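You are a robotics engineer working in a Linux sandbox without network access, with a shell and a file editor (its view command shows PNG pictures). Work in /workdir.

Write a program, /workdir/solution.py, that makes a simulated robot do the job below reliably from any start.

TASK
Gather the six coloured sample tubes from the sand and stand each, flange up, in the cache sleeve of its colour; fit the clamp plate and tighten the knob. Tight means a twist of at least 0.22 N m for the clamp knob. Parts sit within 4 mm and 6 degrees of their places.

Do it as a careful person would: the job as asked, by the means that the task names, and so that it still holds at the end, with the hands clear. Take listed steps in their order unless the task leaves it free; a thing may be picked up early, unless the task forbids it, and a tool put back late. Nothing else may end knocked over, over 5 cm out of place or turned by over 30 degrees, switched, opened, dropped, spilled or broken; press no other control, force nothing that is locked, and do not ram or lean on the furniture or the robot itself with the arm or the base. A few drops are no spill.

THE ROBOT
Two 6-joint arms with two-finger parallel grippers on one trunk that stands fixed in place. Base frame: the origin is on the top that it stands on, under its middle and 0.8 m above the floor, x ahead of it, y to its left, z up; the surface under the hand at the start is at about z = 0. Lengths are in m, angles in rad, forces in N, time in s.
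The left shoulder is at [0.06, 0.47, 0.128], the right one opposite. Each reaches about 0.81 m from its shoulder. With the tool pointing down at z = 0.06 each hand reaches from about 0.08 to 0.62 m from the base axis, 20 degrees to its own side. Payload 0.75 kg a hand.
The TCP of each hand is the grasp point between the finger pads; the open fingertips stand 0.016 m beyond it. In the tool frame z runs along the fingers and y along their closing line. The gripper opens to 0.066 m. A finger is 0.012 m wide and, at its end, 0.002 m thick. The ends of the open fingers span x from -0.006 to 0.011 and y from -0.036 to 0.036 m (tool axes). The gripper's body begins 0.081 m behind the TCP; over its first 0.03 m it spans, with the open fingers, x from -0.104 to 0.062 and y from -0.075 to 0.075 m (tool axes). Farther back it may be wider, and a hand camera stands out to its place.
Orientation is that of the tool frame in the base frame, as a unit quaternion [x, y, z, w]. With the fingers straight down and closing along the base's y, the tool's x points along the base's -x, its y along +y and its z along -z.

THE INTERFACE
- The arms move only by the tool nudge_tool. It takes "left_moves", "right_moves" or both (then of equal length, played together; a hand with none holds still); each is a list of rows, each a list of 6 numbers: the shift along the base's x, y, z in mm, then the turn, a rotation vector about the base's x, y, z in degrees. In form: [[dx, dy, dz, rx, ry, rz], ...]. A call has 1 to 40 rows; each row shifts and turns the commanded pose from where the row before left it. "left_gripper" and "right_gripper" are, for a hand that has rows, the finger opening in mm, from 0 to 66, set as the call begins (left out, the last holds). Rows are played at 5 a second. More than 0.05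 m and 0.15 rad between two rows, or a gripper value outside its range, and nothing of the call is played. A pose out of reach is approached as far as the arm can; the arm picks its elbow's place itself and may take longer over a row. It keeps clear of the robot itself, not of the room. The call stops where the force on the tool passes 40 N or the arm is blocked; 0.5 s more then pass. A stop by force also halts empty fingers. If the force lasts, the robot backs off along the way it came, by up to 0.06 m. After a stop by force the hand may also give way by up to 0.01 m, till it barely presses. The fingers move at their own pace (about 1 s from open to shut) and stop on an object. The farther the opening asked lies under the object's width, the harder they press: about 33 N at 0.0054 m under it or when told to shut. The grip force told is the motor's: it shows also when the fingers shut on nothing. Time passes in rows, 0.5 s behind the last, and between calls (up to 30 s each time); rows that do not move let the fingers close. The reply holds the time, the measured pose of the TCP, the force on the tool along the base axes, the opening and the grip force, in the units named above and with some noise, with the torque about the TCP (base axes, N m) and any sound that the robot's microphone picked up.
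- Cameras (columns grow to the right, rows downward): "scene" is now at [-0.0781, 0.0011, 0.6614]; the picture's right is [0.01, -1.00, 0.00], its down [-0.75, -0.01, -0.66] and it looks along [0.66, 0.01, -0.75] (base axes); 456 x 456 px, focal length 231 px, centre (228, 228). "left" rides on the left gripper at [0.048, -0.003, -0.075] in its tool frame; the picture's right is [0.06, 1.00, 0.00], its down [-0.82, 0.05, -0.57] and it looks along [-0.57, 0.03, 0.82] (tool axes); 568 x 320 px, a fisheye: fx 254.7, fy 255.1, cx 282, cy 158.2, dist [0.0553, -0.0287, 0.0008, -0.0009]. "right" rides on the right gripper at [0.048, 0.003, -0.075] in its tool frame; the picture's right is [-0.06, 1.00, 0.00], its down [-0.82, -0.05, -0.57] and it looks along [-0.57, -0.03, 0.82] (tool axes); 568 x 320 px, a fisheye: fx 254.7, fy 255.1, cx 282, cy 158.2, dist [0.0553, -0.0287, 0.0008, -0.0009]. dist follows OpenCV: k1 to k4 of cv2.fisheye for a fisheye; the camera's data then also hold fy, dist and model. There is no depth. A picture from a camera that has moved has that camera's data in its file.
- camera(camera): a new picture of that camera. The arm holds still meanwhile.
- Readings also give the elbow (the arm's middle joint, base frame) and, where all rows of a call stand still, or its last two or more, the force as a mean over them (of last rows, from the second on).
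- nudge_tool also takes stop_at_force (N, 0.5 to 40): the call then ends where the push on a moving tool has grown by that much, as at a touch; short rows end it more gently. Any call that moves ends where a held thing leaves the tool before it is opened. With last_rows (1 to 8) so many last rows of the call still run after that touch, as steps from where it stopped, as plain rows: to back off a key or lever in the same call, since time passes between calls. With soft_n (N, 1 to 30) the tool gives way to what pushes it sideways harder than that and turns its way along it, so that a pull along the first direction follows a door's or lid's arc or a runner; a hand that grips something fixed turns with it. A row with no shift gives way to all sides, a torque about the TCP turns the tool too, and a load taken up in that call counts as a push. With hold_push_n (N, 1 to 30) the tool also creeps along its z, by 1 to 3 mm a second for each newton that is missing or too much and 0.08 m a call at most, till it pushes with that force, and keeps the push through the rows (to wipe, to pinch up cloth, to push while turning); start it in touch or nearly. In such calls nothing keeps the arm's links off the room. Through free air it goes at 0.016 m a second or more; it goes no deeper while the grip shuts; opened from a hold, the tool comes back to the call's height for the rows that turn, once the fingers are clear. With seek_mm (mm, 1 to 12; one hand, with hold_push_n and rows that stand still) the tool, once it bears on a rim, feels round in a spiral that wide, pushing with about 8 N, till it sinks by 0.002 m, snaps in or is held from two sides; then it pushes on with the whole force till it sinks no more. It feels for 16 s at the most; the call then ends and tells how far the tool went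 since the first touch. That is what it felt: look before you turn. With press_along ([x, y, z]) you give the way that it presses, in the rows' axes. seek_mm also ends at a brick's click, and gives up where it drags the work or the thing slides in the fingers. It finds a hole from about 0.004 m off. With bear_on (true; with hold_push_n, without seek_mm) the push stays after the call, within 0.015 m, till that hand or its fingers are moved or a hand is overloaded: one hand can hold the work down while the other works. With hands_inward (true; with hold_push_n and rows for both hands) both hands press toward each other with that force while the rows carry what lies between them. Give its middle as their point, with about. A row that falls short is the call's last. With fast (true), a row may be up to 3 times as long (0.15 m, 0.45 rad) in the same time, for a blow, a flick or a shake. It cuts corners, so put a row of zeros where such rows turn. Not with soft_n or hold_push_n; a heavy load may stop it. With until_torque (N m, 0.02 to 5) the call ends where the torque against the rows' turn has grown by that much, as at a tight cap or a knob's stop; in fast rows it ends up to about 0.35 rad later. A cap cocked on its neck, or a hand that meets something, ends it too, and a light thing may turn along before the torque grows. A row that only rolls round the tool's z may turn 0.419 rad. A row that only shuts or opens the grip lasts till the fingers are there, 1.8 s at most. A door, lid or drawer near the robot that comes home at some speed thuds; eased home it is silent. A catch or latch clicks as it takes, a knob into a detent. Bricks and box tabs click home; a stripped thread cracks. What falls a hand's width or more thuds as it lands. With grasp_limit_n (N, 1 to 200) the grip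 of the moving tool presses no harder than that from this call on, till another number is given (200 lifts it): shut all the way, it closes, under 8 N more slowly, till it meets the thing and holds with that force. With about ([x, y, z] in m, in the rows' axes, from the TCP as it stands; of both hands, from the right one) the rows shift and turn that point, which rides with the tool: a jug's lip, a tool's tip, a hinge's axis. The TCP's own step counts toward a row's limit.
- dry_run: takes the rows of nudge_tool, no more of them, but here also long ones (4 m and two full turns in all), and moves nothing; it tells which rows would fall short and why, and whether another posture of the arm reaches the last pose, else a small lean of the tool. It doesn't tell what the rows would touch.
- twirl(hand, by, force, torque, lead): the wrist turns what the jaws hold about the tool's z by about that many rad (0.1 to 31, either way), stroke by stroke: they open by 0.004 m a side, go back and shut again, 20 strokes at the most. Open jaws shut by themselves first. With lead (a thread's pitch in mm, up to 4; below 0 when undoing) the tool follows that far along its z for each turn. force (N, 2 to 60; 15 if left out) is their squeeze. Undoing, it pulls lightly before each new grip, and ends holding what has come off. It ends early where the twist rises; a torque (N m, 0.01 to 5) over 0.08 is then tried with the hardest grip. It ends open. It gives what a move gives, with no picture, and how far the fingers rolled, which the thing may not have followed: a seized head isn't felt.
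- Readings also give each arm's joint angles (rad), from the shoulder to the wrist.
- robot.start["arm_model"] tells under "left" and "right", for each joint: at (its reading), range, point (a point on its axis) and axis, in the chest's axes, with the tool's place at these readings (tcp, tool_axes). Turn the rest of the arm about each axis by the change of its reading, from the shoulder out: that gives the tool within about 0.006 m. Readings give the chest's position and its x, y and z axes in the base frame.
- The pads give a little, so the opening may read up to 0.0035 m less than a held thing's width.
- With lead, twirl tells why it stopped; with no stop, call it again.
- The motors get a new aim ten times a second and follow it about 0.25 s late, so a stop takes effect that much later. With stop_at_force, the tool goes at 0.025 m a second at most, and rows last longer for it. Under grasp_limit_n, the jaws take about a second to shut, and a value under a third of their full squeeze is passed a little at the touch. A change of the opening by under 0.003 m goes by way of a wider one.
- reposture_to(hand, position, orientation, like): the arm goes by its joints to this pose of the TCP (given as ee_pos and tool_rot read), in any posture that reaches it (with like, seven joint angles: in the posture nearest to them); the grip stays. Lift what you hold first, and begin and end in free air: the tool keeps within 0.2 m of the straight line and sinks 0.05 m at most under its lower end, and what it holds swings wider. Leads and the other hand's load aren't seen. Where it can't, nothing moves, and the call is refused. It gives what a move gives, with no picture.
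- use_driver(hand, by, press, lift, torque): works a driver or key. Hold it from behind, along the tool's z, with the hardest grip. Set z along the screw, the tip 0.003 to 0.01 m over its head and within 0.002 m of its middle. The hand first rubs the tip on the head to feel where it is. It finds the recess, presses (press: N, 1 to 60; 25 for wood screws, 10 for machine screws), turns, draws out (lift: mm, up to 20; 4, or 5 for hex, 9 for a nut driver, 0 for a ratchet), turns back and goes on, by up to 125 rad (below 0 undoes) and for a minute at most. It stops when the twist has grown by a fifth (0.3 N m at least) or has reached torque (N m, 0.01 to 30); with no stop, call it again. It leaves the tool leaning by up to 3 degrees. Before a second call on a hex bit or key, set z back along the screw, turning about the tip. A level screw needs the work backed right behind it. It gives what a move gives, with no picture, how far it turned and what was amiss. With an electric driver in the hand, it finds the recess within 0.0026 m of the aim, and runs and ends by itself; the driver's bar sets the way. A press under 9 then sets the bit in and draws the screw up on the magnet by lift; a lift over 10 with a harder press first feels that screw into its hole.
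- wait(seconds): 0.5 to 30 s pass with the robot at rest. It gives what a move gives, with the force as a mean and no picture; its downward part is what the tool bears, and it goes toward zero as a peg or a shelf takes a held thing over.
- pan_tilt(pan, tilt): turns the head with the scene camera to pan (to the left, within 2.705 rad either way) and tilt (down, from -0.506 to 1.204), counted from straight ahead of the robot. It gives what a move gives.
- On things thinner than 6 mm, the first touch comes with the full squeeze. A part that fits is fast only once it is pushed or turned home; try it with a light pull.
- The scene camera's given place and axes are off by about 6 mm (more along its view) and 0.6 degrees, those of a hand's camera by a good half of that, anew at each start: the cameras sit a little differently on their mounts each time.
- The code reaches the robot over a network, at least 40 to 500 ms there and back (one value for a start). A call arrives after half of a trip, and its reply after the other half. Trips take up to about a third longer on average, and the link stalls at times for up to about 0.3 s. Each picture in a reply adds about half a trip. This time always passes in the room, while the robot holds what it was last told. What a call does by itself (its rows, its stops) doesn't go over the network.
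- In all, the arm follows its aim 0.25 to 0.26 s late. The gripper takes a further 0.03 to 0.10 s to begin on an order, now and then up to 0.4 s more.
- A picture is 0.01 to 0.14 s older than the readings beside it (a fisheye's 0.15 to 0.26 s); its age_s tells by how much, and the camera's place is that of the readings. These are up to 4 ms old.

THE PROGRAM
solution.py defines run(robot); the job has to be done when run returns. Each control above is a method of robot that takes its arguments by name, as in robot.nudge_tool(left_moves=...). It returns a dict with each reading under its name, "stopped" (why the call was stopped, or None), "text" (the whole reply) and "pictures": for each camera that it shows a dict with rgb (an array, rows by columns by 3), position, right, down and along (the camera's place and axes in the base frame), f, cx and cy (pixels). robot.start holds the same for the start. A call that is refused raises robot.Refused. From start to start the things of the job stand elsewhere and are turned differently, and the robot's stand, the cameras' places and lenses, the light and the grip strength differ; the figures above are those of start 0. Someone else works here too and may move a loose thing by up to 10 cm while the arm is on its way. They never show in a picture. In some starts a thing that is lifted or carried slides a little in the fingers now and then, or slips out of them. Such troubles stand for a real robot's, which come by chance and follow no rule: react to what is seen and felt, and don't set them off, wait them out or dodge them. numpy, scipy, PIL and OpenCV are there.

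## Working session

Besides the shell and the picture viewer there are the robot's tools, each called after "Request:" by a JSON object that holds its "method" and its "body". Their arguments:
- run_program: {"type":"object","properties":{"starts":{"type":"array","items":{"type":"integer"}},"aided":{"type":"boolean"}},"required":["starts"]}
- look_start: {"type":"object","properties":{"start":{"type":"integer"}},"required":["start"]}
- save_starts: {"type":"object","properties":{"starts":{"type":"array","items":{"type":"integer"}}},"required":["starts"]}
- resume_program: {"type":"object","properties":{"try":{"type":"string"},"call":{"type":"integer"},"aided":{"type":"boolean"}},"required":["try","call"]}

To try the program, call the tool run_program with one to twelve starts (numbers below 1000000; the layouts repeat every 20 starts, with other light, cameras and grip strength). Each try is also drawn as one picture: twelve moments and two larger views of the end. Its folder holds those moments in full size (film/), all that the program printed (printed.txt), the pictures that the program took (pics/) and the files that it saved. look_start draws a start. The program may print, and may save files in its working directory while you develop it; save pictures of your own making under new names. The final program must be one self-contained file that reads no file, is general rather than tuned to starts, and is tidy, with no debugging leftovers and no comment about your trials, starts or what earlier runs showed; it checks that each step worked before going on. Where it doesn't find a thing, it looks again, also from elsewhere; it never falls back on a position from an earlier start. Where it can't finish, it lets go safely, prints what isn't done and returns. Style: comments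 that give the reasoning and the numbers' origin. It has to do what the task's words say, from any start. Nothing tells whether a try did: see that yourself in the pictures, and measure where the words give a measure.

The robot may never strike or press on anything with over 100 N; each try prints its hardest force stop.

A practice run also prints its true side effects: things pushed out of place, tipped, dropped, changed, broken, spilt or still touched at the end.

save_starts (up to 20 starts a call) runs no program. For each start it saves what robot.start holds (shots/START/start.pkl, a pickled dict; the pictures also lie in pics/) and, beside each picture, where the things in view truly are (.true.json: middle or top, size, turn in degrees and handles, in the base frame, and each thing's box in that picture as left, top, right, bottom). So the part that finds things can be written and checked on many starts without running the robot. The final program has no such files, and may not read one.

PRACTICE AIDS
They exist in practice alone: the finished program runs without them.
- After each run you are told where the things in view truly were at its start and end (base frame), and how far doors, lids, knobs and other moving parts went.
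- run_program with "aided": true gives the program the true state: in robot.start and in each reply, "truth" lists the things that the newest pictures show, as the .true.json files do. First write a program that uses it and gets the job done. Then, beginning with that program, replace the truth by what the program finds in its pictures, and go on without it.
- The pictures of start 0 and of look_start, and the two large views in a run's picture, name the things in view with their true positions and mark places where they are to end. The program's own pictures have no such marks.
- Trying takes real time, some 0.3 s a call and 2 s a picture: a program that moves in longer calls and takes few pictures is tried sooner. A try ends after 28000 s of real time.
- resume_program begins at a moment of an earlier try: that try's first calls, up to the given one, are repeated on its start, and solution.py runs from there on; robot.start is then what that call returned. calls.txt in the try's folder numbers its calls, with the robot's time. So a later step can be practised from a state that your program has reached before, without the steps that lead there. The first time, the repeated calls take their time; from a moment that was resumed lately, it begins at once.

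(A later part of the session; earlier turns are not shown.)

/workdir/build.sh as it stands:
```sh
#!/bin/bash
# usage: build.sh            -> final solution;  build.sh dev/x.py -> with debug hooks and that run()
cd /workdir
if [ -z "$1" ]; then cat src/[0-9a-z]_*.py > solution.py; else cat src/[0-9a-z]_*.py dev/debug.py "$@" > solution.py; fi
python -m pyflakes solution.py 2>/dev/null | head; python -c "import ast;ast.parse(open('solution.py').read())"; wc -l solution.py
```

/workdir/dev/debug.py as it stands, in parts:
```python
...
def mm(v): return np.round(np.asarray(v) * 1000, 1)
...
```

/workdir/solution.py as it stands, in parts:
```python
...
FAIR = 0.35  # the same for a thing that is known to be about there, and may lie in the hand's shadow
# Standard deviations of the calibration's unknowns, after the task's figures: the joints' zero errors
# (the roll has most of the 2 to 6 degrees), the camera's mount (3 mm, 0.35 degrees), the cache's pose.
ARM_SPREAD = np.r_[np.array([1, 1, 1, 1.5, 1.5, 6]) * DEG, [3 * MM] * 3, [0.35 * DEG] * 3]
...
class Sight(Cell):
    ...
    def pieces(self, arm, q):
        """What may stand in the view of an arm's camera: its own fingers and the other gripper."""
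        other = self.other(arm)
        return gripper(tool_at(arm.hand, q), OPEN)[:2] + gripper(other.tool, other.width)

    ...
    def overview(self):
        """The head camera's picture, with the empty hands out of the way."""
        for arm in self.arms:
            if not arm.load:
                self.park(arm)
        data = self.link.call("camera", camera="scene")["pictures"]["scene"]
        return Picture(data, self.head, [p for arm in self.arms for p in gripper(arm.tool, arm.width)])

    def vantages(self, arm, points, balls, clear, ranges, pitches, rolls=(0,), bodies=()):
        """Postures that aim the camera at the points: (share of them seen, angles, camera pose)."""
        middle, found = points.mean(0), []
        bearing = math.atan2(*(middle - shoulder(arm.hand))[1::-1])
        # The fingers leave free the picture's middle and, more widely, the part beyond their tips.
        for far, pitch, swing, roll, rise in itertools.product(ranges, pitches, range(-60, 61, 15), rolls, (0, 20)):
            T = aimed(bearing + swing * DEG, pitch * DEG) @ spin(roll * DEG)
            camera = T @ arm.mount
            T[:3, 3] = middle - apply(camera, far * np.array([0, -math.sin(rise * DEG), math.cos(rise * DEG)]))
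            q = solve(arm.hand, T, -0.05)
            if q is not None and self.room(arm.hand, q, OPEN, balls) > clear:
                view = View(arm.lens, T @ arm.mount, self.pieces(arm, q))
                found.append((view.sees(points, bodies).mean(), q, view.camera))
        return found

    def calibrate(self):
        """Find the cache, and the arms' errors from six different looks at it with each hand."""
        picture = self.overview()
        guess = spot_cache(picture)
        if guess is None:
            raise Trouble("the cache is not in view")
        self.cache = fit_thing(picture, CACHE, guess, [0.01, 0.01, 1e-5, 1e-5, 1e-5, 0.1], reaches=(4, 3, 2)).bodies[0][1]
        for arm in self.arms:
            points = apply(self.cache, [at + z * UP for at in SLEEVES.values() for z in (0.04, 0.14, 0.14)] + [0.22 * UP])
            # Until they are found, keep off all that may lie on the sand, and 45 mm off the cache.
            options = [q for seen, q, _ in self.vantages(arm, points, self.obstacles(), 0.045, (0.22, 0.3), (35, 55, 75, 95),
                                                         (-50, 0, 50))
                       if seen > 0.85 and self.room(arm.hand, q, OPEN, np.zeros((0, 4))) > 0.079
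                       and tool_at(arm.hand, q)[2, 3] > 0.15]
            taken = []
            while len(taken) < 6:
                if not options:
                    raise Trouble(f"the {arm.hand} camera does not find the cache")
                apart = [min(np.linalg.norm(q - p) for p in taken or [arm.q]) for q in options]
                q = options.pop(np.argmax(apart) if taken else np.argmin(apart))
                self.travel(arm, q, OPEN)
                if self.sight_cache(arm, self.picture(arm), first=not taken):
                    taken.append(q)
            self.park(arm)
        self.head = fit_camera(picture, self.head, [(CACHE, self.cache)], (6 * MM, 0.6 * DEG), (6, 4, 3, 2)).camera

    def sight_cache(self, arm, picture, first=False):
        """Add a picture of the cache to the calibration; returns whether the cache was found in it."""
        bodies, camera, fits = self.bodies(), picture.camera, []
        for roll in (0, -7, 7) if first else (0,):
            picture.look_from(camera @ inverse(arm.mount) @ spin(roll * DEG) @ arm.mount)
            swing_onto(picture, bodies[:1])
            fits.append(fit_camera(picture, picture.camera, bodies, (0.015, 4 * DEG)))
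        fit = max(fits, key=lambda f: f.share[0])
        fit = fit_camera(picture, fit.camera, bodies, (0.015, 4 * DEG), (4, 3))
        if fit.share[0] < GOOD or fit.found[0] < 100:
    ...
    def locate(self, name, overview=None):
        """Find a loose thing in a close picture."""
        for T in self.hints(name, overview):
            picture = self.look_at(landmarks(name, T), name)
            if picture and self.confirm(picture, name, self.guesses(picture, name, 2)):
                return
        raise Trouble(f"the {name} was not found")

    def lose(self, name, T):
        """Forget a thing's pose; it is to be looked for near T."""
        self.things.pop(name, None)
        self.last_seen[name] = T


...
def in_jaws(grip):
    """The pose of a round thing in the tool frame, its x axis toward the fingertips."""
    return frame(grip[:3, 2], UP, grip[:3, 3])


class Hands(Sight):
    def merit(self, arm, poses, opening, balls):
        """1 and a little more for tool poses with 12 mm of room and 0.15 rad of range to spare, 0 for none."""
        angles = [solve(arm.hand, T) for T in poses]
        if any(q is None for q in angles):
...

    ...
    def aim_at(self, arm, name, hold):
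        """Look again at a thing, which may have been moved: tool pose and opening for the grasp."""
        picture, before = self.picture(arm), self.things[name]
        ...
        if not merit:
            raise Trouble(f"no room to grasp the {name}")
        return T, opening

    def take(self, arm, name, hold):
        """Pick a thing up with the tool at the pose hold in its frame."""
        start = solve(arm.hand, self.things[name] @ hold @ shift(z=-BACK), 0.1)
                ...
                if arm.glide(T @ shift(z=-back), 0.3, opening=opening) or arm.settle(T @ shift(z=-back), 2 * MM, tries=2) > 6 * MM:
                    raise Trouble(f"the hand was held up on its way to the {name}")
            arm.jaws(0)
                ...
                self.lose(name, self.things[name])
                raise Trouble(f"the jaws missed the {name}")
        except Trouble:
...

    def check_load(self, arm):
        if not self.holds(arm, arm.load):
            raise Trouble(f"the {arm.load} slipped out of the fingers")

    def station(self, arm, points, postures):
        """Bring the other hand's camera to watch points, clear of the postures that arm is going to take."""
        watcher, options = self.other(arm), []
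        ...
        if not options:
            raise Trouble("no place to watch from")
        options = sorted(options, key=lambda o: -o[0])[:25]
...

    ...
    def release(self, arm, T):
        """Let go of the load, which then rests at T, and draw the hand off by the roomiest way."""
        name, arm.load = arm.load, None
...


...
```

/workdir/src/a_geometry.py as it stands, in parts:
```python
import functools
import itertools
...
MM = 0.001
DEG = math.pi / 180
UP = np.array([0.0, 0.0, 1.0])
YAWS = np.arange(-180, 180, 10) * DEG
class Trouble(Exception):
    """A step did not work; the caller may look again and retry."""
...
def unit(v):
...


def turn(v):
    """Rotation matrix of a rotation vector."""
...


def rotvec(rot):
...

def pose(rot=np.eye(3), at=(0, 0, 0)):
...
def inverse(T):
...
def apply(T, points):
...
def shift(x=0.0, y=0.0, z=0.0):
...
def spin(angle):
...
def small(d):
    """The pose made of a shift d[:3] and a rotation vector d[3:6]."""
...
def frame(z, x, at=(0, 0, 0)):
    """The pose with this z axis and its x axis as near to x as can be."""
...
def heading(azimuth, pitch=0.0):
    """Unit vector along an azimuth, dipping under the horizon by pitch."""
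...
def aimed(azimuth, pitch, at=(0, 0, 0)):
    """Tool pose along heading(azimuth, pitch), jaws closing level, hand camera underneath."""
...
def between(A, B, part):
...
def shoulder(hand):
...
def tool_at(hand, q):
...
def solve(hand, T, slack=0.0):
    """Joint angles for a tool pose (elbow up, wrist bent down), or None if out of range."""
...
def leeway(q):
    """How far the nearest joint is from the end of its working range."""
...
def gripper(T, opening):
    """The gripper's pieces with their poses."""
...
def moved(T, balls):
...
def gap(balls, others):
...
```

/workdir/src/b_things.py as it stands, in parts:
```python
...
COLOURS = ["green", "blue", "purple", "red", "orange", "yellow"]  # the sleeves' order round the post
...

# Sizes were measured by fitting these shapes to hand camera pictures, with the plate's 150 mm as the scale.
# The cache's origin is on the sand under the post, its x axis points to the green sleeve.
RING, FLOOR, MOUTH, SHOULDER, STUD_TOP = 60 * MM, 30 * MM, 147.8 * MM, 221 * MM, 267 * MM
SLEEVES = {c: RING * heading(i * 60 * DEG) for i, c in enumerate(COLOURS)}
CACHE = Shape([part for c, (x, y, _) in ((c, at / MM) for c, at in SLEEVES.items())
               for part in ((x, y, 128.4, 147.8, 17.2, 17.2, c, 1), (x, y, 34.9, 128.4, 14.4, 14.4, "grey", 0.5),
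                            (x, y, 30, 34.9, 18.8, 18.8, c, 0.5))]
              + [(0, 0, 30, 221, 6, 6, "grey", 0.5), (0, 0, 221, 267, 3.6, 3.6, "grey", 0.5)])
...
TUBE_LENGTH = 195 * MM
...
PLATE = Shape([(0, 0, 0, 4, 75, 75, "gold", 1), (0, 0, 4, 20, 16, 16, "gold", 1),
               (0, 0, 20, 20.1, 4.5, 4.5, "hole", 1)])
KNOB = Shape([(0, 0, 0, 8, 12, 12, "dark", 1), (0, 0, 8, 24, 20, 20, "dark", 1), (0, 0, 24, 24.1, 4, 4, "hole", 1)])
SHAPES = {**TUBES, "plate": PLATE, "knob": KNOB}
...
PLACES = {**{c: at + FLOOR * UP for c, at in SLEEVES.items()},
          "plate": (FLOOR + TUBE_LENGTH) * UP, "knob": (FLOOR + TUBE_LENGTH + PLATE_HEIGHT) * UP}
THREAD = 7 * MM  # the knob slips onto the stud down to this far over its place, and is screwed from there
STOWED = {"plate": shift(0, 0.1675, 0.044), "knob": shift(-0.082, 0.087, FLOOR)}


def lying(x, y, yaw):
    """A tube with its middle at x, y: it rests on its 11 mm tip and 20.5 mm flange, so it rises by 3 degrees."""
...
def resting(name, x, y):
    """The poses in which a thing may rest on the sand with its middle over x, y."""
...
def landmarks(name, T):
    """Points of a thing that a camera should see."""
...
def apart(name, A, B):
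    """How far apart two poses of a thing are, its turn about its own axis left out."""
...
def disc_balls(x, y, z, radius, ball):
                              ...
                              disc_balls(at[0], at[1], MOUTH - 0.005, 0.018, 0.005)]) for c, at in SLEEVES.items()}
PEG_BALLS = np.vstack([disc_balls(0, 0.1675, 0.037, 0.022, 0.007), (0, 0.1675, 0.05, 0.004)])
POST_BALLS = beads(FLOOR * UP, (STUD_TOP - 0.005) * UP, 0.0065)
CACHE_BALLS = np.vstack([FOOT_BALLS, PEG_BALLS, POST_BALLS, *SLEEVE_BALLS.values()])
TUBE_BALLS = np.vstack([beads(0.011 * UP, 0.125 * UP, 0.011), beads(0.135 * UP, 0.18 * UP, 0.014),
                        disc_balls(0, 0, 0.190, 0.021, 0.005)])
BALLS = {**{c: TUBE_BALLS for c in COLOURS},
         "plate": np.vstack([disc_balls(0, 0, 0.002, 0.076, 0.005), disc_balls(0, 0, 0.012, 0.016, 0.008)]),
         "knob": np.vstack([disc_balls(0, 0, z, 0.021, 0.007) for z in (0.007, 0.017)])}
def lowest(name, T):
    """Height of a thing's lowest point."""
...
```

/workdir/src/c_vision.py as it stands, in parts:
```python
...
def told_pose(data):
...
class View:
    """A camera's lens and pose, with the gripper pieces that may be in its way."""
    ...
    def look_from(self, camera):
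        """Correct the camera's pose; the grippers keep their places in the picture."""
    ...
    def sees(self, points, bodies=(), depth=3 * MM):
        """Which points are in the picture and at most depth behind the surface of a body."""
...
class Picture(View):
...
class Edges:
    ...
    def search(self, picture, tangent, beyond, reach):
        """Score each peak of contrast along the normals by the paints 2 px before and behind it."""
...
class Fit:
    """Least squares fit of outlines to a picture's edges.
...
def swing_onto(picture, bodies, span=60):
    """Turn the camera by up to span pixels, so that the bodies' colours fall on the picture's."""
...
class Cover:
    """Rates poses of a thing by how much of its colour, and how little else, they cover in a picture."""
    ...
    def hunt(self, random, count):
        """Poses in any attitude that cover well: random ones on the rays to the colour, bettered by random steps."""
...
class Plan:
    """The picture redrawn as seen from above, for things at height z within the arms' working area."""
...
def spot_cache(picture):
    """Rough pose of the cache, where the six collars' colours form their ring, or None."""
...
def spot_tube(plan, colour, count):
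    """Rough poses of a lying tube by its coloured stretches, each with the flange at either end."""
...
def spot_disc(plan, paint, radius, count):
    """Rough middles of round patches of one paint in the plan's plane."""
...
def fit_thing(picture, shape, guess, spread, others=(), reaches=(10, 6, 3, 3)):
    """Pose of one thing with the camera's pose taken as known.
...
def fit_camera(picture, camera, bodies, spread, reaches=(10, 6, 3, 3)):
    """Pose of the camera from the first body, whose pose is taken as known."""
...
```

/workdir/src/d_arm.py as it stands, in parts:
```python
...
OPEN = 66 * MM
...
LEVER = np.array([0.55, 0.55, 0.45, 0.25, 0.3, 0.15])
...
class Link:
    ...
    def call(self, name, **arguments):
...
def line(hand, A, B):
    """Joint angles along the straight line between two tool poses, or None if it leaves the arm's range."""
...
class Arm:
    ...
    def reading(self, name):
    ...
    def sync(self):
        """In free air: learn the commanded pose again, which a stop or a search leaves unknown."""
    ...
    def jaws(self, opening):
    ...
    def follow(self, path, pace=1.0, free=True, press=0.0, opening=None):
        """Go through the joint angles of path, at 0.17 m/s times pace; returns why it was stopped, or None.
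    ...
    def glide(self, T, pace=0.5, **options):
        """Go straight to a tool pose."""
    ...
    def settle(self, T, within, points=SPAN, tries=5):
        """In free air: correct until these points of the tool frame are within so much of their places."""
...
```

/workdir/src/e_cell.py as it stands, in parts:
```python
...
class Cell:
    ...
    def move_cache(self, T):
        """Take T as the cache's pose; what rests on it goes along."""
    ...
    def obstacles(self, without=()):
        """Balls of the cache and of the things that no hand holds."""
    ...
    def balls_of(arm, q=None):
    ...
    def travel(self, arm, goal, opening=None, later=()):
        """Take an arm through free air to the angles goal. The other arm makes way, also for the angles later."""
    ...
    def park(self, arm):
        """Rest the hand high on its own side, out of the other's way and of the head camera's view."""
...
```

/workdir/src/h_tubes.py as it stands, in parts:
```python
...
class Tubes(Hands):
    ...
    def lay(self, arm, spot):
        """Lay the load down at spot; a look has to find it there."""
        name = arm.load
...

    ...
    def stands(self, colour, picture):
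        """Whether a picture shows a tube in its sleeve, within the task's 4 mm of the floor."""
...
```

View /workdir/v/a.png

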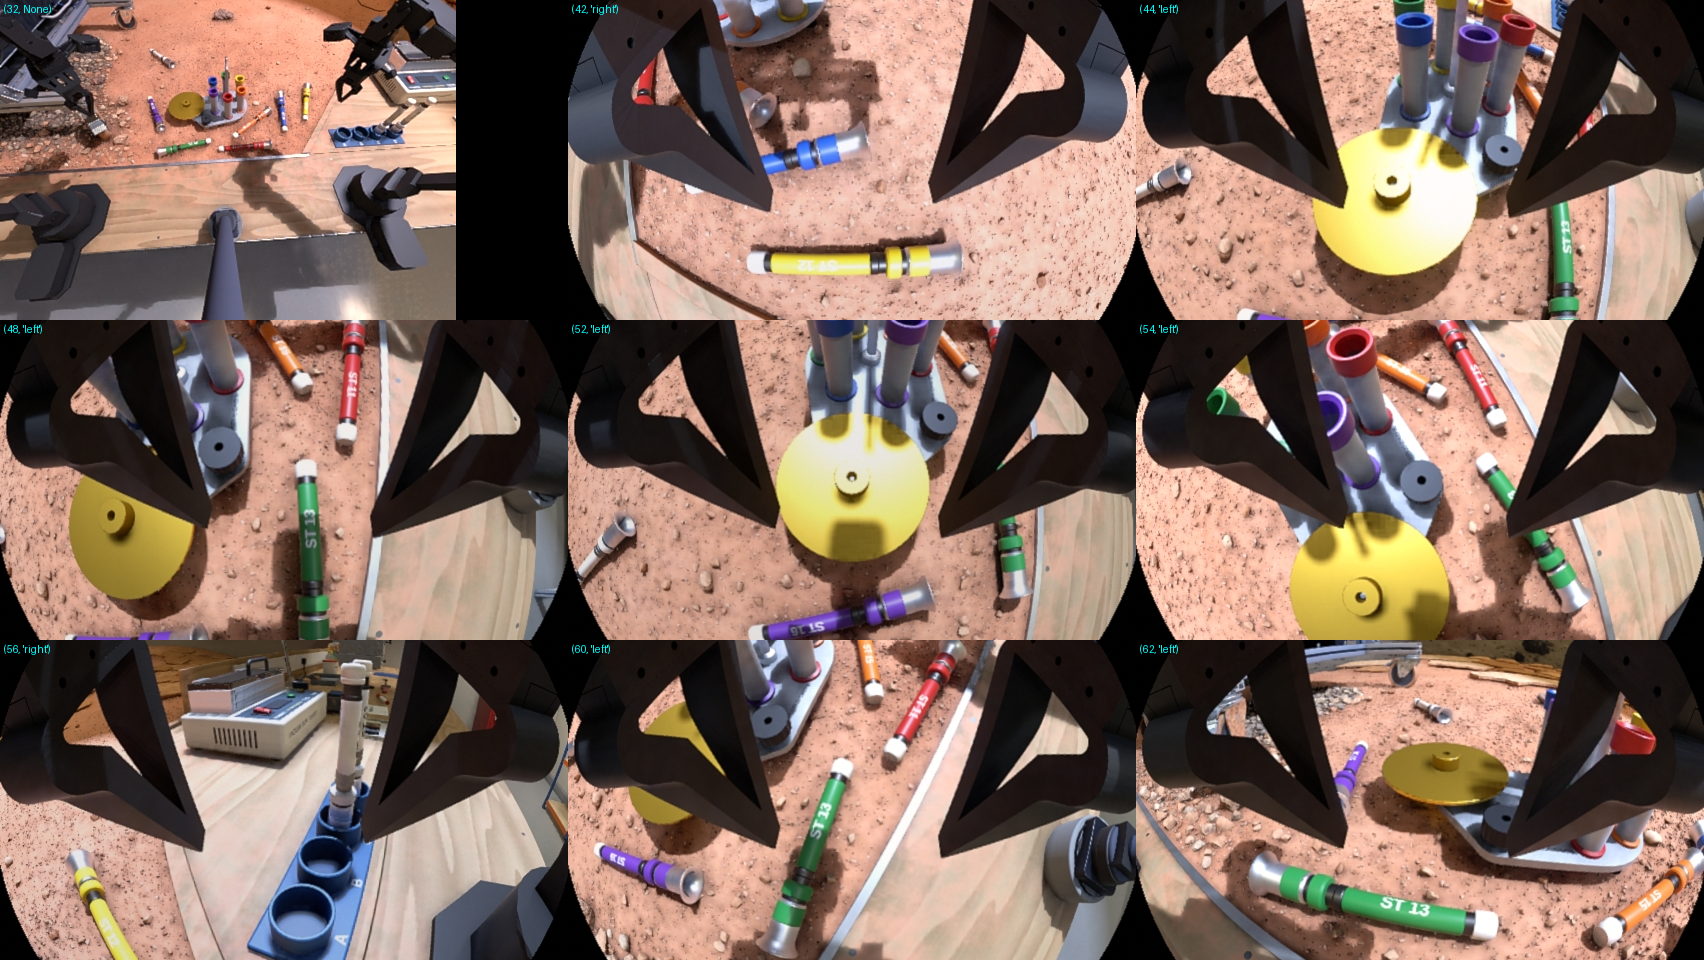

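```bash
cd /workdir && cat > src/f_sight.py <<'EOF'


# ---------------------------------------------------------------- looking

# Shares of an outline that find their edge. A shape in the wrong place or the wrong way round gets under half,
# so GOOD tells a thing apart and SURE ends the search. FAIR does for a thing that is known to be about there
# and may lie in the hand's shadow.
FAIR, GOOD, SURE = 0.35, 0.52, 0.6
# Standard deviations of the calibration's unknowns, after the task's figures: the joints' zero errors
# (the roll has most of the 2 to 6 degrees), the camera's mount (3 mm, 0.35 degrees), the cache's pose.
ARM_SPREAD = np.r_[np.array([1, 1, 1, 1.5, 1.5, 6]) * DEG, [3 * MM] * 3, [0.35 * DEG] * 3]
CACHE_SPREAD = np.array([0.03, 0.03, 0.5 * MM, 0.1 * DEG, 0.1 * DEG, 0.1])
# The same for fitting a pose: of the cache on its feet, of a thing at rest on a known level, and in any attitude.
STANDING = [0.01, 0.01, 1e-5, 1e-5, 1e-5, 0.1]
RESTING = [0.01, 0.01, 1 * MM, 0.01, 0.01, 0.08]
LEANING = [0.01, 0.01, 0.01, 0.15, 0.15, 0.15]
CACHE_MARKS = np.array([at + z * UP for at in SLEEVES.values() for z in (0.04, 0.14, 0.14)] + [0.22 * UP])


class Sight(Cell):
    def __init__(self, robot):
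        super().__init__(robot)
        self.head = told_pose(self.link.reply["pictures"]["scene"])
        self.sightings = []  # per picture of the cache: arm, its readings, the camera in the cache's frame, weight
        self.eyes = collections.defaultdict(list)  # the places from which each thing has been looked for

    def pieces(self, arm, q, opening):
        """What may stand in the view of an arm's camera: its own fingers and the other gripper."""
        other = self.other(arm)
        return gripper(tool_at(arm.hand, q), opening)[:2] + gripper(other.tool, other.width)

    def picture(self, arm):
        data = self.link.call("camera", camera=arm.hand)["pictures"][arm.hand]
        return Picture(data, arm.tool @ arm.mount, self.pieces(arm, arm.q, arm.width))

    def overview(self):
        """The head camera's picture, with the empty hands out of the way."""
        for arm in self.arms:
            if not arm.load:
                self.park(arm)
        data = self.link.call("camera", camera="scene")["pictures"]["scene"]
        return Picture(data, self.head, [p for arm in self.arms for p in gripper(arm.tool, arm.width)])

    def vantages(self, arm, points, balls, clear, ranges, pitches, rolls=(0,), bodies=()):
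        """Postures that aim the camera at the points: (share of them seen, angles, camera pose)."""
        middle, found = points.mean(0), []
        bearing = math.atan2(*(middle - shoulder(arm.hand))[1::-1])
        # The fingers leave free the picture's middle and, more widely, the part beyond their tips.
        for far, pitch, swing, roll, rise in itertools.product(ranges, pitches, range(-60, 61, 15), rolls, (0, 20)):
            T = aimed(bearing + swing * DEG, pitch * DEG) @ spin(roll * DEG)
            camera = T @ arm.mount
            T[:3, 3] = middle - apply(camera, far * np.array([0, -math.sin(rise * DEG), math.cos(rise * DEG)]))
            q = solve(arm.hand, T, -0.05)
            if q is not None and self.room(arm.hand, q, OPEN, balls, sand=0.5) > clear:
                view = View(arm.lens, T @ arm.mount, self.pieces(arm, q, OPEN))
                found.append((view.sees(points, bodies).mean(), q, view.camera))
        return found

    def calibrate(self):
        """Find the cache, and the arms' errors from six different looks at it with each hand."""
        picture = self.overview()
        guess = spot_cache(picture)
        if guess is None:
            raise Trouble("the cache is not in view")
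        self.cache = fit_thing(picture, CACHE, guess, STANDING, reaches=(4, 3, 2)).bodies[0][1]
        for arm in self.arms:
            # Until they are found, keep high over all that may lie about, and 45 mm off the cache.
            options = [q for seen, q, _ in self.vantages(arm, apply(self.cache, CACHE_MARKS), self.obstacles(), 0.045,
                                                         (0.22, 0.3), (35, 55, 75, 95), (-50, 0, 50))
                       if seen > 0.85 and self.room(arm.hand, q, OPEN, np.zeros((0, 4))) > 0.079
                       and tool_at(arm.hand, q)[2, 3] > 0.15]
            taken = []
            while len(taken) < 6:
                if not options:
                    raise Trouble(f"the {arm.hand} camera does not find the cache")
                novelty = [min(np.linalg.norm(q - p) for p in taken or [arm.q]) for q in options]
                q = options.pop(np.argmax(novelty) if taken else np.argmin(novelty))
                self.travel(arm, q, OPEN)
                if self.sight_cache(arm, self.picture(arm), first=not taken):
                    taken.append(q)
            self.park(arm)
        self.head = fit_camera(picture, self.head, [(CACHE, self.cache)], (6 * MM, 0.6 * DEG), (6, 4, 3, 2)).camera

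    def sight_cache(self, arm, picture, first=False):
        """Add a picture of the cache to the calibration; returns whether the cache was found in it."""
        bodies, camera, fits = self.bodies(), picture.camera, []
        for roll in (0, -7, 7) if first else (0,):
            picture.look_from(camera @ inverse(arm.mount) @ spin(roll * DEG) @ arm.mount)
            swing_onto(picture, bodies[:1])
            fits.append(fit_camera(picture, picture.camera, bodies, (0.015, 4 * DEG)))
        fit = max(fits, key=lambda f: f.share[0])
        fit = fit_camera(picture, fit.camera, bodies, (0.015, 4 * DEG), (4, 3))
        if fit.share[0] < GOOD or fit.found[0] < 100:
            return False
        # Constant errors describe an arm to about 0.5 mm and 0.1 degrees only.
        weight = np.linalg.cholesky(np.linalg.inv(fit.covariance + np.diag(np.repeat([0.5 * MM, 0.1 * DEG], 3) ** 2))).T
        self.sightings.append((arm, arm.q - arm.zero, inverse(self.cache) @ fit.camera, weight))
        level = shift(*self.cache[:2, 3]) @ spin(math.atan2(self.cache[1, 0], self.cache[0, 0]))
        spread = np.r_[ARM_SPREAD, ARM_SPREAD, CACHE_SPREAD]

        def errors(x):
            own = dict(zip(self.arms, (x * spread)[:24].reshape(2, 12)))
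            cache, rows = level @ small((x * spread)[24:]), [x]
            for a, angles, seen, w in self.sightings:
                off = inverse(cache @ seen) @ tool_at(a.hand, angles + own[a][:6]) @ a.told_mount @ small(own[a][6:])
                rows.append(w @ np.r_[off[:3, 3], rotvec(off[:3, :3])])
            return np.concatenate(rows)

        x = least_squares(errors, np.zeros(30), loss="soft_l1", f_scale=2.5).x * spread
        for a, own in zip(self.arms, x[:24].reshape(2, 12)):
            a.zero, a.mount = own[:6], a.told_mount @ small(own[6:])
        self.cache = level @ small(x[24:])
        return True

    def look_at(self, name, points, ranges, dip):
        """A picture of a thing's points from the free hand that sees them best, looking down by about dip, or None."""
        options = []
        for arm in self.arms:
            other = self.other(arm)
            balls = np.vstack([self.obstacles()] + ([self.balls_of(other) + (0, 0, 0, 0.01)] if other.load else []))
            for seen, q, camera in () if arm.load else self.vantages(arm, points, balls, 0.035, ranges, (50, 70, 90, 110),
                                                                     (-60, 0, 60), self.bodies(name)[name == "cache":]):
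                way = points.mean(0) - camera[:3, 3]
                # A look from where an earlier one was taken adds little.
                stale = sum(math.exp(-np.linalg.norm(camera[:3, 3] - eye) / 0.08) for eye in self.eyes[name])
                options.append((2 * seen - 2 * np.linalg.norm(way) - 0.5 * abs(unit(way)[2] + math.sin(dip)) - 0.5 * stale
                                - 0.15 * np.linalg.norm((q - arm.q) * LEVER), arm, q, camera))
        if not options:
            return None
        _, arm, q, camera = max(options, key=lambda o: o[0])
        self.eyes[name].append(camera[:3, 3])
        self.travel(arm, q, OPEN)
        return self.picture(arm)

    def follow_cache(self):
        """See whether the cache has been pushed, by the head camera and then from close by; returns how far."""
        def refit(picture, guesses, good_to, reaches):
            fit = max((fit_thing(picture, CACHE, T, STANDING, self.bodies()[1:], reaches) for T in guesses if T is not None),
                      key=lambda f: f.share[0])
            if fit.share[0] > GOOD and fit.found[0] > 40 and away(fit.bodies[0][1]) > good_to:
                self.move_cache(fit.bodies[0][1])

        def away(T):
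            return np.linalg.norm(apply(T, CACHE_MARKS) - apply(self.cache, CACHE_MARKS), axis=1).max()

        before, picture = self.cache, self.overview()
        refit(picture, [self.cache, spot_cache(picture)], 10 * MM, (4, 3, 2))
        picture = self.look_at("cache", apply(self.cache, CACHE_MARKS), (0.22, 0.3), 30 * DEG)
        if picture:
            refit(picture, [self.cache], 3 * MM, (10, 6, 3, 3))
        return away(before)

    def guesses(self, picture, name, count):
        """Rough poses at which a picture may show a thing at rest: on the sand, or a round one also on the cache."""
        others, guesses = self.bodies(name), []
        if name in COLOURS:
            return spot_tube(Plan(picture, 18 * MM, others), name, count)
        paint, radius, top = ("gold", 0.075, 4 * MM) if name == "plate" else ("dark", 0.02, 15 * MM)
        for level, within in ((0, 1), (FLOOR, 0.2), (PLACES["plate"][2] + 4 * MM, 0.09)):
            spots = [at[:2] for at in spot_disc(Plan(picture, level + top, others), paint, radius, 9)
                     if np.linalg.norm(at[:2] - self.cache[:2, 3]) < within]
            guesses += [shift(z=level) @ resting(name, *at)[0] for at in spots[:count]]
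        return guesses

    def find(self, picture, name, hint):
        """The best fit of a thing in a picture, tried first at the pose hint: its share and the pose."""
        others, shape = self.bodies(name), SHAPES[name]

        def fitted(guess, spread):
            if picture.sees(landmarks(name, guess), others).mean() < 0.3:
                return 0, guess
            fit = fit_thing(picture, shape, guess, spread, others, (8, 5, 3, 3))
            T = fit.bodies[0][1]
            # The plate's peg looks much like the knob.
            at_peg = name == "knob" and np.linalg.norm(apply(T, shape.middle) - apply(self.cache, PEG)) < 0.025
            if fit.found[0] < 30 or lowest(name, T) < -5 * MM or at_peg:
                return 0, guess
            return fit.share[0] - 0.05 * (spread is LEANING), T  # more freedom fits a little better anyway

        def best(guesses, spread):
            return max((fitted(guess, spread) for guess in guesses), key=lambda f: f[0], default=(0, hint))

        def attitudes(T):
            """The knob looks alike whichever way it lies, so each way is tried."""
            ways = resting(name, *apply(T, shape.middle)[:2]) if name == "knob" else []
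            return [T] + [shift(z=lowest(name, T)) @ way for way in ways]

        fits = [best(attitudes(hint) + [self.cache @ shift(*PLACES[name] + THREAD * UP * (name == "knob"))], RESTING)]
        if fits[0][0] < SURE:
            fits.append(best([way for T in self.guesses(picture, name, 2) for way in attitudes(T)], RESTING))
        if max(f[0] for f in fits) < SURE and name != "knob":
            fits.append(best(Cover(picture, shape, others).hunt(self.random, 5), LEANING))
        return max(fits + [fitted(T, LEANING) for _, T in fits], key=lambda f: f[0])

    def hints(self, name, overview):
        """Places to look for a thing at: where it was last or is stowed, where the head camera suggests, all over."""
        if name in self.lost:
            yield self.lost[name]
        elif name in STOWED:
            yield self.cache @ STOWED[name]
        hints = self.guesses(overview or self.overview(), name, 3)[::2 if name in COLOURS else 1]
        yield from [T for T in hints if abs(T[1, 3]) < 0.48][:4]
        yield self.cache @ shift(*PLACES[name])
        yield from (resting(name, x, y)[0] for y in (0.15, -0.15, 0.3, -0.3, 0) for x in (0.25, 0.42, 0.58))

    def locate(self, name, overview=None):
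        """Find a thing in a close picture that is aimed at it."""
        for hint in self.hints(name, overview):
            for _ in range(3):
                middle = apply(hint, SHAPES[name].middle)
                # The small knob is looked at from close by. It, and what is high on the cache, show best from aside.
                picture = self.look_at(name, landmarks(name, hint), (0.16, 0.23, 0.32) if name == "knob" else (0.24, 0.3, 0.38),
                                       (40 if name == "knob" or middle[2] > 0.1 else 90) * DEG)
                share, hint = self.find(picture, name, hint) if picture else (0, hint)
                if share > GOOD and np.linalg.norm(apply(hint, SHAPES[name].middle) - middle) < 0.03:
                    return self.found(name, hint)
                if share < (FAIR + GOOD) / 2:
                    break
        raise Trouble(f"the {name} was not found")

    def found(self, name, T):
        """Note a thing's pose. Beside its place it would be 25 mm away from it, so within 8 mm it is in it."""
        self.lost.pop(name, None)
        self.things[name] = T
        place = self.cache @ shift(*PLACES[name])
        place = place @ shift(z=np.clip(T[2, 3] - place[2, 3], 0, THREAD * (name == "knob")))
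        if apart(name, T, place) < 8 * MM:
            self.things[name] = place
            self.done.add(name)

    def lose(self, name, T):
        """Forget a thing's pose; it is to be looked for near T."""
        self.things.pop(name, None)
        self.done.discard(name)
        self.lost[name] = T
EOF
cat > src/g_hands.py <<'EOF'


# ---------------------------------------------------------------- taking, watching and letting go

BACK, LIFT = 60 * MM, 60 * MM  # the straight stretches before and after a grasp
WIDTHS = {**{c: 27 * MM for c in COLOURS}, "plate": 32 * MM, "knob": 40 * MM}  # across the part that is gripped


def in_jaws(grip):
    """The pose of a round thing in the tool frame, its x axis toward the fingertips."""
    return frame(grip[:3, 2], UP, grip[:3, 3])


def way_out(name, T):
    """How a thing at T is lifted: straight up, but a tube that stands among the sleeves is drawn out of them."""
    steep = name in COLOURS and abs(T[2, 2]) > 0.7
    return shift(*(MOUTH * np.sign(T[2, 2]) * T[:3, 2] if steep else LIFT * UP))


class Hands(Sight):
    def merit(self, arm, poses, opening, balls):
        """1 and a little more for tool poses with 12 mm of room and 0.15 rad of range to spare, 0 for none."""
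        angles = [solve(arm.hand, T) for T in poses]
        if any(q is None for q in angles):
            return 0.0
        # The sand's level is well known, so half of that room is enough over it.
        room = min(self.room(arm.hand, q, opening, balls, sand=2) for q in angles) / (12 * MM)
        spare = min(leeway(q) for q in angles) / 0.15
        return max(0.0, min(room, spare, 1) * (1 + 0.05 * min(room, 1.5) + 0.05 * min(spare, 3)))

    def grasp_merit(self, arm, name, T, hold, balls):
        """Merit of a grasp on a thing at T, best with the jaws closing level, and the opening to go there with."""
        tool = T @ hold
        poses, level = [tool, tool @ shift(z=-BACK), way_out(name, T) @ tool], 1 - 0.3 * abs(tool[2, 1])
        return max((share * level * self.merit(arm, poses, WIDTHS[name] + more, balls), WIDTHS[name] + more)
                   for more, share in ((18 * MM, 1), (12 * MM, 0.8)))

    def around(self, name):
        """Obstacles to a grasp. The fingertips pass close over what the thing rests on, so that counts as lower."""
        balls = self.obstacles([name])
        balls[balls[:, 2] + balls[:, 3] < lowest(name, self.things[name]) + 4 * MM, 2] -= 8 * MM
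        return balls

    def holds(self, arm, name):
        # The pads give by up to 3.5 mm, and a tube is 20 mm thick away from its collars.
        return -0.011 < arm.width - WIDTHS[name] < 0.004

    def aim_at(self, arm, name, hold):
        """Look again at a thing, which may have been moved: tool pose and opening for the grasp."""
        before = self.things[name]
        share, T = self.find(self.picture(arm), name, before)
        if share < FAIR or apart(name, T, before) > 15 * MM:
            if share > SURE:
                self.found(name, T)
            else:
                self.lose(name, T if share > FAIR else before)
            raise Trouble(f"the {name} is not where it was")
        self.things[name] = T = frame(T[:3, 2], before[:3, 0], T[:3, 3])
        merit, opening = self.grasp_merit(arm, name, T, hold, self.around(name))
        if not merit:
            raise Trouble(f"no room to grasp the {name}")
        return T @ hold, opening

    def take(self, arm, name, hold):
        """Pick a thing up with the tool at the pose hold in its frame."""
        start = solve(arm.hand, self.things[name] @ hold @ shift(z=-BACK), 0.1)
        self.travel(arm, start, OPEN)
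        try:
            for back in (0.035, 0):
                T, opening = self.aim_at(arm, name, hold)
                T = T @ shift(z=-back)
                if arm.glide(T, 0.3, opening=opening) or arm.settle(T, 2 * MM, tries=2) > 6 * MM:
                    self.lose(name, self.things[name])
                    raise Trouble(f"the hand was held up on its way to the {name}")
            arm.jaws(0)
            if not self.holds(arm, name):
                arm.jaws(opening)
                self.lose(name, self.things[name])
                raise Trouble(f"the jaws missed the {name}")
        except Trouble:
            arm.glide(tool_at(arm.hand, start), free=False)
            raise
        # Closing, the jaws bring the thing's axis into their middle plane.
        thing = self.things.pop(name)
        grip = inverse(arm.tool) @ thing
        grip[1, 2:] = 0
        arm.load, arm.grip = name, in_jaws(grip)
        arm.glide(way_out(name, thing) @ T, 0.35)
        self.watch(arm, arm)

    def check_load(self, arm):
        if not self.holds(arm, arm.load):
            raise Trouble(f"the {arm.load} slipped out of the fingers")

    def station(self, arm, points, postures):
        """Bring the other hand's camera to watch points, clear of the postures that arm is going to take."""
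        watcher, options = self.other(arm), []
        balls = np.vstack([self.obstacles()] + [self.balls_of(arm, q) + (0, 0, 0, 0.015) for q in (arm.q, *postures)])
        for seen, q, camera in self.vantages(watcher, points, balls, 0.025, (0.19, 0.24, 0.3), (25, 40, 55, 70)):
            way = points.mean(0) - camera[:3, 3]
            # A thing can slide only across the jaws' closing line, which shows best when looking along that line.
            score = 3 * seen + 0.7 * abs(unit(way) @ arm.tool[:3, 1]) - 3 * np.linalg.norm(way)
            options.append((score - 0.2 * np.linalg.norm((q - watcher.q) * LEVER), q, camera))
        if not options:
            raise Trouble("no place to watch from")
        options = sorted(options, key=lambda o: -o[0])[:25]
        bodies = self.bodies(arm.load)
        best = max(options, key=lambda o: o[0] + 2 * View(watcher.lens, o[2], []).sees(points, bodies, 0.025).mean())
        self.travel(watcher, best[1], OPEN)

    def watch(self, arm, watcher):
        """Measure with watcher's camera how arm's load sits in the jaws; the other hand sees it against the cache."""
        self.check_load(arm)
        picture = self.picture(watcher)
        camera, tool, shape, others = picture.camera, arm.tool, SHAPES[arm.load], self.bodies(arm.load)
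        # The calibrated arms are good to 1.5 mm and 0.3 degrees; in the jaws' plane the load is freer.
        count, doubt = (1, 0.01) if watcher is arm else (2, 1)
        spread = np.r_[[doubt * 1.5 * MM] * 3, [doubt * 0.3 * DEG] * 3, np.array([8, 1.5, 8]) * MM, np.array([0.7, 6, 0.7]) * DEG]

        def fitted(grip):
            return Fit(picture, lambda x: (camera @ small(x[:6]), [(shape, tool @ small(x[6:]) @ grip), *others]), spread, count)

        # It may have slid along its axis or swung about the pads, too far for the fit to find from the old grip.
        grips = np.array([pose(turn((0, swing * DEG, 0))) @ arm.grip @ shift(z=slide * MM)
                          for swing in sorted(range(-75, 76, 5), key=abs) for slide in (0, -7, 7, -15, 15, -25, 25)])
        slid = grips[Cover(picture, shape, others)(tool @ grips).argmax()]
        fit = max(fitted(arm.grip), fitted(slid), key=lambda f: f.found[0])
        if min(fit.share[1:], default=1) < FAIR:
            raise Trouble("the cache is not where it was")
        seen = fit.share[0] > FAIR and fit.found[0] > 30
        if seen:
            arm.grip = in_jaws(inverse(tool) @ fit.bodies[0][1])
        return seen

    def release(self, arm, T):
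        """Let go of the load, which then rests at T, and draw the hand off by the roomiest way."""
        name, arm.load = arm.load, None
        self.things[name] = T
        tool, balls = arm.tool, self.obstacles()
        back, options = -tool[:3, 2], [(-1, OPEN, [None])]
        openings = {min(arm.width + more, OPEN) for more in (0.02, 0.028, OPEN)}
        for opening, way in itertools.product(sorted(openings, reverse=True), (back, back * (1, 1, 0), UP)):
            path = line(arm.hand, tool, shift(*BACK * unit(way)) @ tool) if np.linalg.norm(way) > 0.3 else None
            if path:
                rooms = [min(self.room(arm.hand, q, opening, balls, sand=2), 0.02) for q in path]
                options.append((min(rooms) + 0.5 * np.mean(rooms) + 0.5 * rooms[-1], opening, path))
        _, opening, path = max(options, key=lambda o: o[0])
        arm.jaws(opening)
        arm.follow(path, 0.4)

    def lay(self, arm, spot):
        """Lay the load down at spot; a look has to find it there."""
        name = arm.load
        self.travel(arm, solve(arm.hand, shift(z=LIFT) @ spot @ inverse(arm.grip), 0.1))
        self.watch(arm, arm)
        T = spot @ inverse(arm.grip)
        arm.glide(shift(z=0.02) @ T)
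        arm.settle(shift(z=0.02) @ T, 2 * MM, tries=2)
        self.check_load(arm)
        arm.glide(shift(z=-1 * MM) @ T, 0.15, free=False)
        self.release(arm, spot)
        share, T = self.find(self.picture(arm), name, spot)
        if share > FAIR and apart(name, T, spot) < 15 * MM:
            self.things[name] = T
        else:
            self.lose(name, spot)
EOF
cat > src/h_plan.py <<'EOF'


# ---------------------------------------------------------------- which hand, which hold, which order

def tube_hold(tilt, side, at=148 * MM):
    """Tool pose in a lying tube's frame, leaning toward the flange by tilt, with the camera on either side.

    At 148 mm from the tip the pads span both collars. The fingertips stay 9 mm over the sand, where they
    pass over the crumbs, which are up to 8 mm high.
    """
    T = frame(heading(0, tilt), side * heading(0, tilt + 90 * DEG), at * UP) @ shift(x=-2.5 * MM)
    tips = apply(lying(0, 0, 0) @ T, [(-6 * MM, 0, 16 * MM), (11 * MM, 0, 16 * MM)])
    return T @ shift(z=(tips[:, 2].min() - 9 * MM) / math.cos(tilt))


def round_hold(pitch, side=1):
    """Tool pose in the frame of plate or knob, along its x axis and dipping by pitch; side 1 has the camera below.

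    The pads' middle is on the axis, at the height that keeps the fingertips 6 mm over the underside or,
    when they come from below, 3.5 mm under the knob's top.
    """
    height = np.interp(pitch, (-45 * DEG, 35 * DEG), (9.5 * MM, 17.5 * MM))
    return frame(heading(0, pitch), side * heading(0, pitch + 90 * DEG), height * UP) @ shift(-2.5 * MM, 0, -9 * MM)


def sides(T):
    """A thing's pose, turned about its axis so that x points each way that the hand may come: from above if it lies."""
    if abs(T[2, 2]) < 0.1 and T[2, 3] < FLOOR:
        return [frame(T[:3, 2], -UP, T[:3, 3])]
    return [T @ spin(yaw) for yaw in YAWS]


# Holds with their worth. The more the tool leans, the less of the pads is on a tube. The arms cannot point
# straight down over the post, so plate and knob are held from the side, where a dip of 40 degrees reaches best.
TUBE_HOLDS = [(worth, tube_hold(tilt * DEG, side))
              for worth, tilt in ((1, 0), (1, 12), (0.9, 24), (0.75, 36)) for side in (1, -1)]
ROUND_HOLDS = [(1 - abs(pitch - 40) / 100, round_hold(pitch * DEG)) for pitch in range(35, 61, 5)]
HOLDS = {**{c: TUBE_HOLDS for c in COLOURS}, "plate": ROUND_HOLDS, "knob": ROUND_HOLDS}
# More holds, which serve only to shift a thing or to turn it over.
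SHIFTING = {**{c: [(0.7, tube_hold(0, side, 90 * MM)) for side in (1, -1)] for c in COLOURS},
            **{name: [(0.8, round_hold(pitch * DEG, side)) for pitch in pitches for side in (1, -1)]
               for name, pitches in (("plate", (60, 80)), ("knob", (-60, -45, 0, 60, 80)))}}
RELAY = 0.45  # laying a thing down to grasp it anew is worth as much as a cramped grasp
# The height at which each thing is brought over its place, 25 mm clear of the sleeve or the stud.
HOVER = {name: (MOUTH if name in COLOURS else STUD_TOP) + 25 * MM for name in SHAPES}


class Planner(Hands):
    def __init__(self, robot):
        super().__init__(robot)
        self.ways = {}
        self.beds = []  # the tubes' first poses
        self.tried = collections.Counter()  # attempts per thing, arm and hold

    def seat(self, name, z=None, yaw=0.0):
        """A thing's pose in its place, or at the height z in line with it."""
        return self.cache @ shift(*PLACES[name][:2], PLACES[name][2] if z is None else z) @ spin(yaw)

    def way_down(self, name, yaw, hold):
        """Tool poses at a thing's place, halfway up and hovering."""
        return [self.seat(name, z, yaw) @ hold for z in np.linspace(PLACES[name][2], HOVER[name], 3)]

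    def place_merit(self, arm, name, yaw, hold, balls):
        # Nothing stands beside the post's top, and the holds keep the fingers over what is under it.
        return self.merit(arm, self.way_down(name, yaw, hold), WIDTHS[name] + 19 * MM, balls if name in COLOURS else balls[:0])

    def list_ways(self):
        """All ways to put each thing in its place, with their merit at the bare cache and beside each standing tube."""
        bare = moved(self.cache, CACHE_BALLS)
        heads = {c: moved(self.seat(c), TUBE_BALLS[TUBE_BALLS[:, 2] > MOUTH - FLOOR - 0.02]) for c in COLOURS}
        for name in SHAPES:
            self.ways[name] = []
            for arm, (k, (worth, hold)), yaw in itertools.product(self.arms, enumerate(HOLDS[name]), YAWS):
                merit = worth * self.place_merit(arm, name, yaw, hold, bare)
                if merit:
                    beside = {c: self.place_merit(arm, name, yaw, hold, heads[c]) for c in COLOURS if name in COLOURS}
                    self.ways[name].append((arm, k, merit, beside))

    def open_ways(self, name, done):
        """Merit of the best way to a thing's place for each arm and hold, with the tubes done standing."""
        best = collections.defaultdict(float)
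        for arm, k, merit, beside in self.ways[name]:
            best[arm, k] = max(best[arm, k], min([merit] + [beside[c] for c in done if c in beside]))
        return {key: merit for key, merit in best.items() if merit}

    def best_side(self, arm, name, T, hold, balls):
        """Merit of a hold on a thing at T from the best side, and the thing's pose turned to that side."""
        return max(((self.grasp_merit(arm, name, side, hold, balls)[0], side) for side in sides(T)), key=lambda o: o[0])

    def best_grasp(self, name, T, ways, balls):
        """Merit, arm, hold and side of the best grasp on a thing at T that also takes it to its place."""
        options = []
        for (arm, k), way in ways.items():
            merit, side = self.best_side(arm, name, T, HOLDS[name][k][1], balls)
            options.append((min(merit, way) + 0.01 * merit * way, arm, k, side))
        # A hold that has been tried yields to one that is nearly as good.
        return max(options, key=lambda o: o[0] * 0.85 ** self.tried[name, o[1], o[2]], default=(0, None, None, None))

    def next_tube(self):
        """The first tube of the best order: a standing tube may bar a sleeve, and a lying one a grasp."""
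        loose = frozenset(COLOURS) - self.done
        fixed = self.obstacles(loose)

        @functools.cache
        def grasp(colour, arm, k, other, lies):
            balls = fixed if other == colour else moved(self.things[other] if lies else self.seat(other), TUBE_BALLS)
            return self.best_side(arm, colour, self.things[colour], TUBE_HOLDS[k][1], balls)[0]

        @functools.cache
        def order(left):
            options = []
            for colour in sorted(left):
                merit = max((min(way, max(RELAY * way, min(grasp(colour, *key, c, c in left) for c in loose)))
                             for key, way in self.open_ways(colour, set(COLOURS) - left).items()), default=0)
                options.append((math.log(merit + 1e-3) + order(left - {colour})[0], colour))
            return max(options, default=(0, None))

        return order(loose)[1]

    def spots(self, name):
        """Lists of poses to lay a thing down in: where the tubes lay, as there are no crumbs there, else between."""
        beds = [(*apply(T, TUBE_LENGTH / 2 * UP)[:2], math.atan2(T[1, 2], T[0, 2])) for T in self.beds]
        if name in COLOURS:
            yield [lying(x, y, yaw + flip) for x, y, yaw in beds for flip in (0, math.pi)]
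        else:
            yield [T for x, y, _ in beds for T in resting(name, x, y)]
        # The sand is known to reach as far as the tubes lay.
        edges = ConvexHull(np.vstack([moved(T, TUBE_BALLS)[:, :2] for T in self.beds])).equations
        grid = itertools.product(np.arange(0.1, 0.6, 0.05), np.arange(-0.4, 0.4, 0.05))
        yield [T for at in grid for T in resting(name, *at)
               if (landmarks(name, T)[:, :2] @ edges[:, :2].T + edges[:, 2]).max() < 0]

    def lay_spot(self, name, holds):
        """Where to lay a thing so that it can be taken to its place from there: the spot and the entry of holds.

        holds lists the (merit, arm, tool pose in the thing's frame, ...) with which it may be laid down.
        """
        balls, ways, options = self.obstacles([name]), self.open_ways(name, self.done), [(0,)]
        ways = {key: way for key, way in ways.items() if way > 0.8 * max(ways.values())}
        for spots in self.spots(name):
            for spot in spots:
                free = gap(moved(spot, BALLS[name]), balls)
                onward = self.best_grasp(name, spot, ways, balls)[0] if free > 0.02 else 0
                for entry in holds if onward > RELAY else ():
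                    merit, side = self.best_side(entry[1], name, spot, entry[2], balls)
                    options.append((min(merit, onward, entry[0]) * (1 + 3 * min(free, 0.06)), side, entry))
            best = max(options, key=lambda o: o[0])
            if best[0] > RELAY * max(entry[0] for entry in holds):
                break
        if not best[0]:
            raise Trouble(f"no place to lay the {name} down")
        return best[1:]

    def fetch(self, name):
        """Pick a thing up so that it can be put in its place, and return that arm.

        Where no grasp allows that, it is laid down where one does, and None is returned.
        """
        balls, T, ways = self.around(name), self.things[name], self.open_ways(name, self.done)
        merit, arm, k, side = self.best_grasp(name, T, ways, balls)
        if merit < RELAY * max(ways.values(), default=1):
            holds = [(worth * grasp, a, hold, at) for a in self.arms for worth, hold in HOLDS[name] + SHIFTING[name]
                     for grasp, at in [self.best_side(a, name, T, hold, balls)] if grasp]
            holds = [entry for entry in holds if entry[0] > 1.2 * merit]
            if holds:
                spot, (_, arm, hold, self.things[name]) = self.lay_spot(name, holds)
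                self.take(arm, name, hold)
                self.lay(arm, spot)
                return None
        if not merit:
            self.lose(name, T)
            raise Trouble(f"no hand can take the {name}")
        self.tried[name, arm, k] += 1
        self.things[name] = side
        self.take(arm, name, HOLDS[name][k][1])
        return arm
EOF
rm -f src/h_tubes.py
cat > src/i_tubes.py <<'EOF'


# ---------------------------------------------------------------- the tubes

class Tubes(Planner):
    def best_yaw(self, arm):
        """From which side the load is best put in its place as it sits in the jaws now, turning the hand little."""
        balls, hold = self.obstacles(), inverse(arm.grip)
        options = [(self.place_merit(arm, arm.load, yaw, hold, balls), yaw) for yaw in np.arange(-180, 180, 5) * DEG]
        merit, yaw = max(options, key=lambda o: o[0] + 0.01 * (self.seat(arm.load, None, o[1]) @ hold)[:3, 1] @ arm.tool[:3, 1])
        if merit < 0.15:
            raise Trouble(f"the {arm.load} sits too badly in the jaws")
        return yaw

    def stand(self, arm):
        """Bring the tube in the jaws over its sleeve, and lower it into that under the other hand's camera."""
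        colour, watcher = arm.load, self.other(arm)
        points = apply(self.seat(colour, MOUTH), np.outer(np.linspace(-0.03, 0.17, 9), UP))
        for _ in range(4):
            yaw = self.best_yaw(arm)
            postures = [solve(arm.hand, T) for T in self.way_down(colour, yaw, inverse(arm.grip))]
            self.travel(arm, postures[-1], later=postures)
            self.station(arm, points, postures)
            if (self.watch(arm, watcher) and self.place_merit(arm, colour, yaw, inverse(arm.grip), self.obstacles()) > 0.15
                    and self.enter(arm, yaw)):
                break
        else:
            raise Trouble(f"the {colour} tube does not go into its sleeve")
        arm.glide(self.seat(colour, FLOOR - 1 * MM, yaw) @ inverse(arm.grip), 0.3, free=False)
        self.leave(arm, self.seat(colour), watcher)

    def enter(self, arm, yaw):
        """Lower the tip 25 mm into the sleeve, whose bore leaves 1.5 mm all round; returns whether it is seen there."""
        above, inside = (self.seat(arm.load, MOUTH + z, yaw) @ inverse(arm.grip) for z in (8 * MM, -25 * MM))
        arm.glide(above, 0.3)
        arm.settle(above, 1.5 * MM, apply(arm.grip, [(0, 0, 0), (0.02, 0, 0.08), (0, 0.02, 0.08)]))
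        self.check_load(arm)
        arm.glide(inside, 0.15, free=False)
        self.watch(arm, self.other(arm))
        aside, height = self.in_line(arm)
        if height < MOUTH - 12 * MM and aside < 8 * MM:
            return True
        self.lift_clear(arm)
        return False

    def in_line(self, arm):
        """How far the load's lower end is beside the axis of its place, and how high."""
        x, y, z = (inverse(self.seat(arm.load, 0)) @ arm.tool @ arm.grip)[:3, 3]
        return math.hypot(x, y), z

    def lift_clear(self, arm):
        """Draw the load up, if it may be in its sleeve or on the post."""
        aside, height = self.in_line(arm)
        if aside < 0.04 and height < HOVER[arm.load] - 5 * MM:
            arm.glide(shift(z=HOVER[arm.load] - height) @ arm.tool, 0.3, free=False)

    def leave(self, arm, T, watcher):
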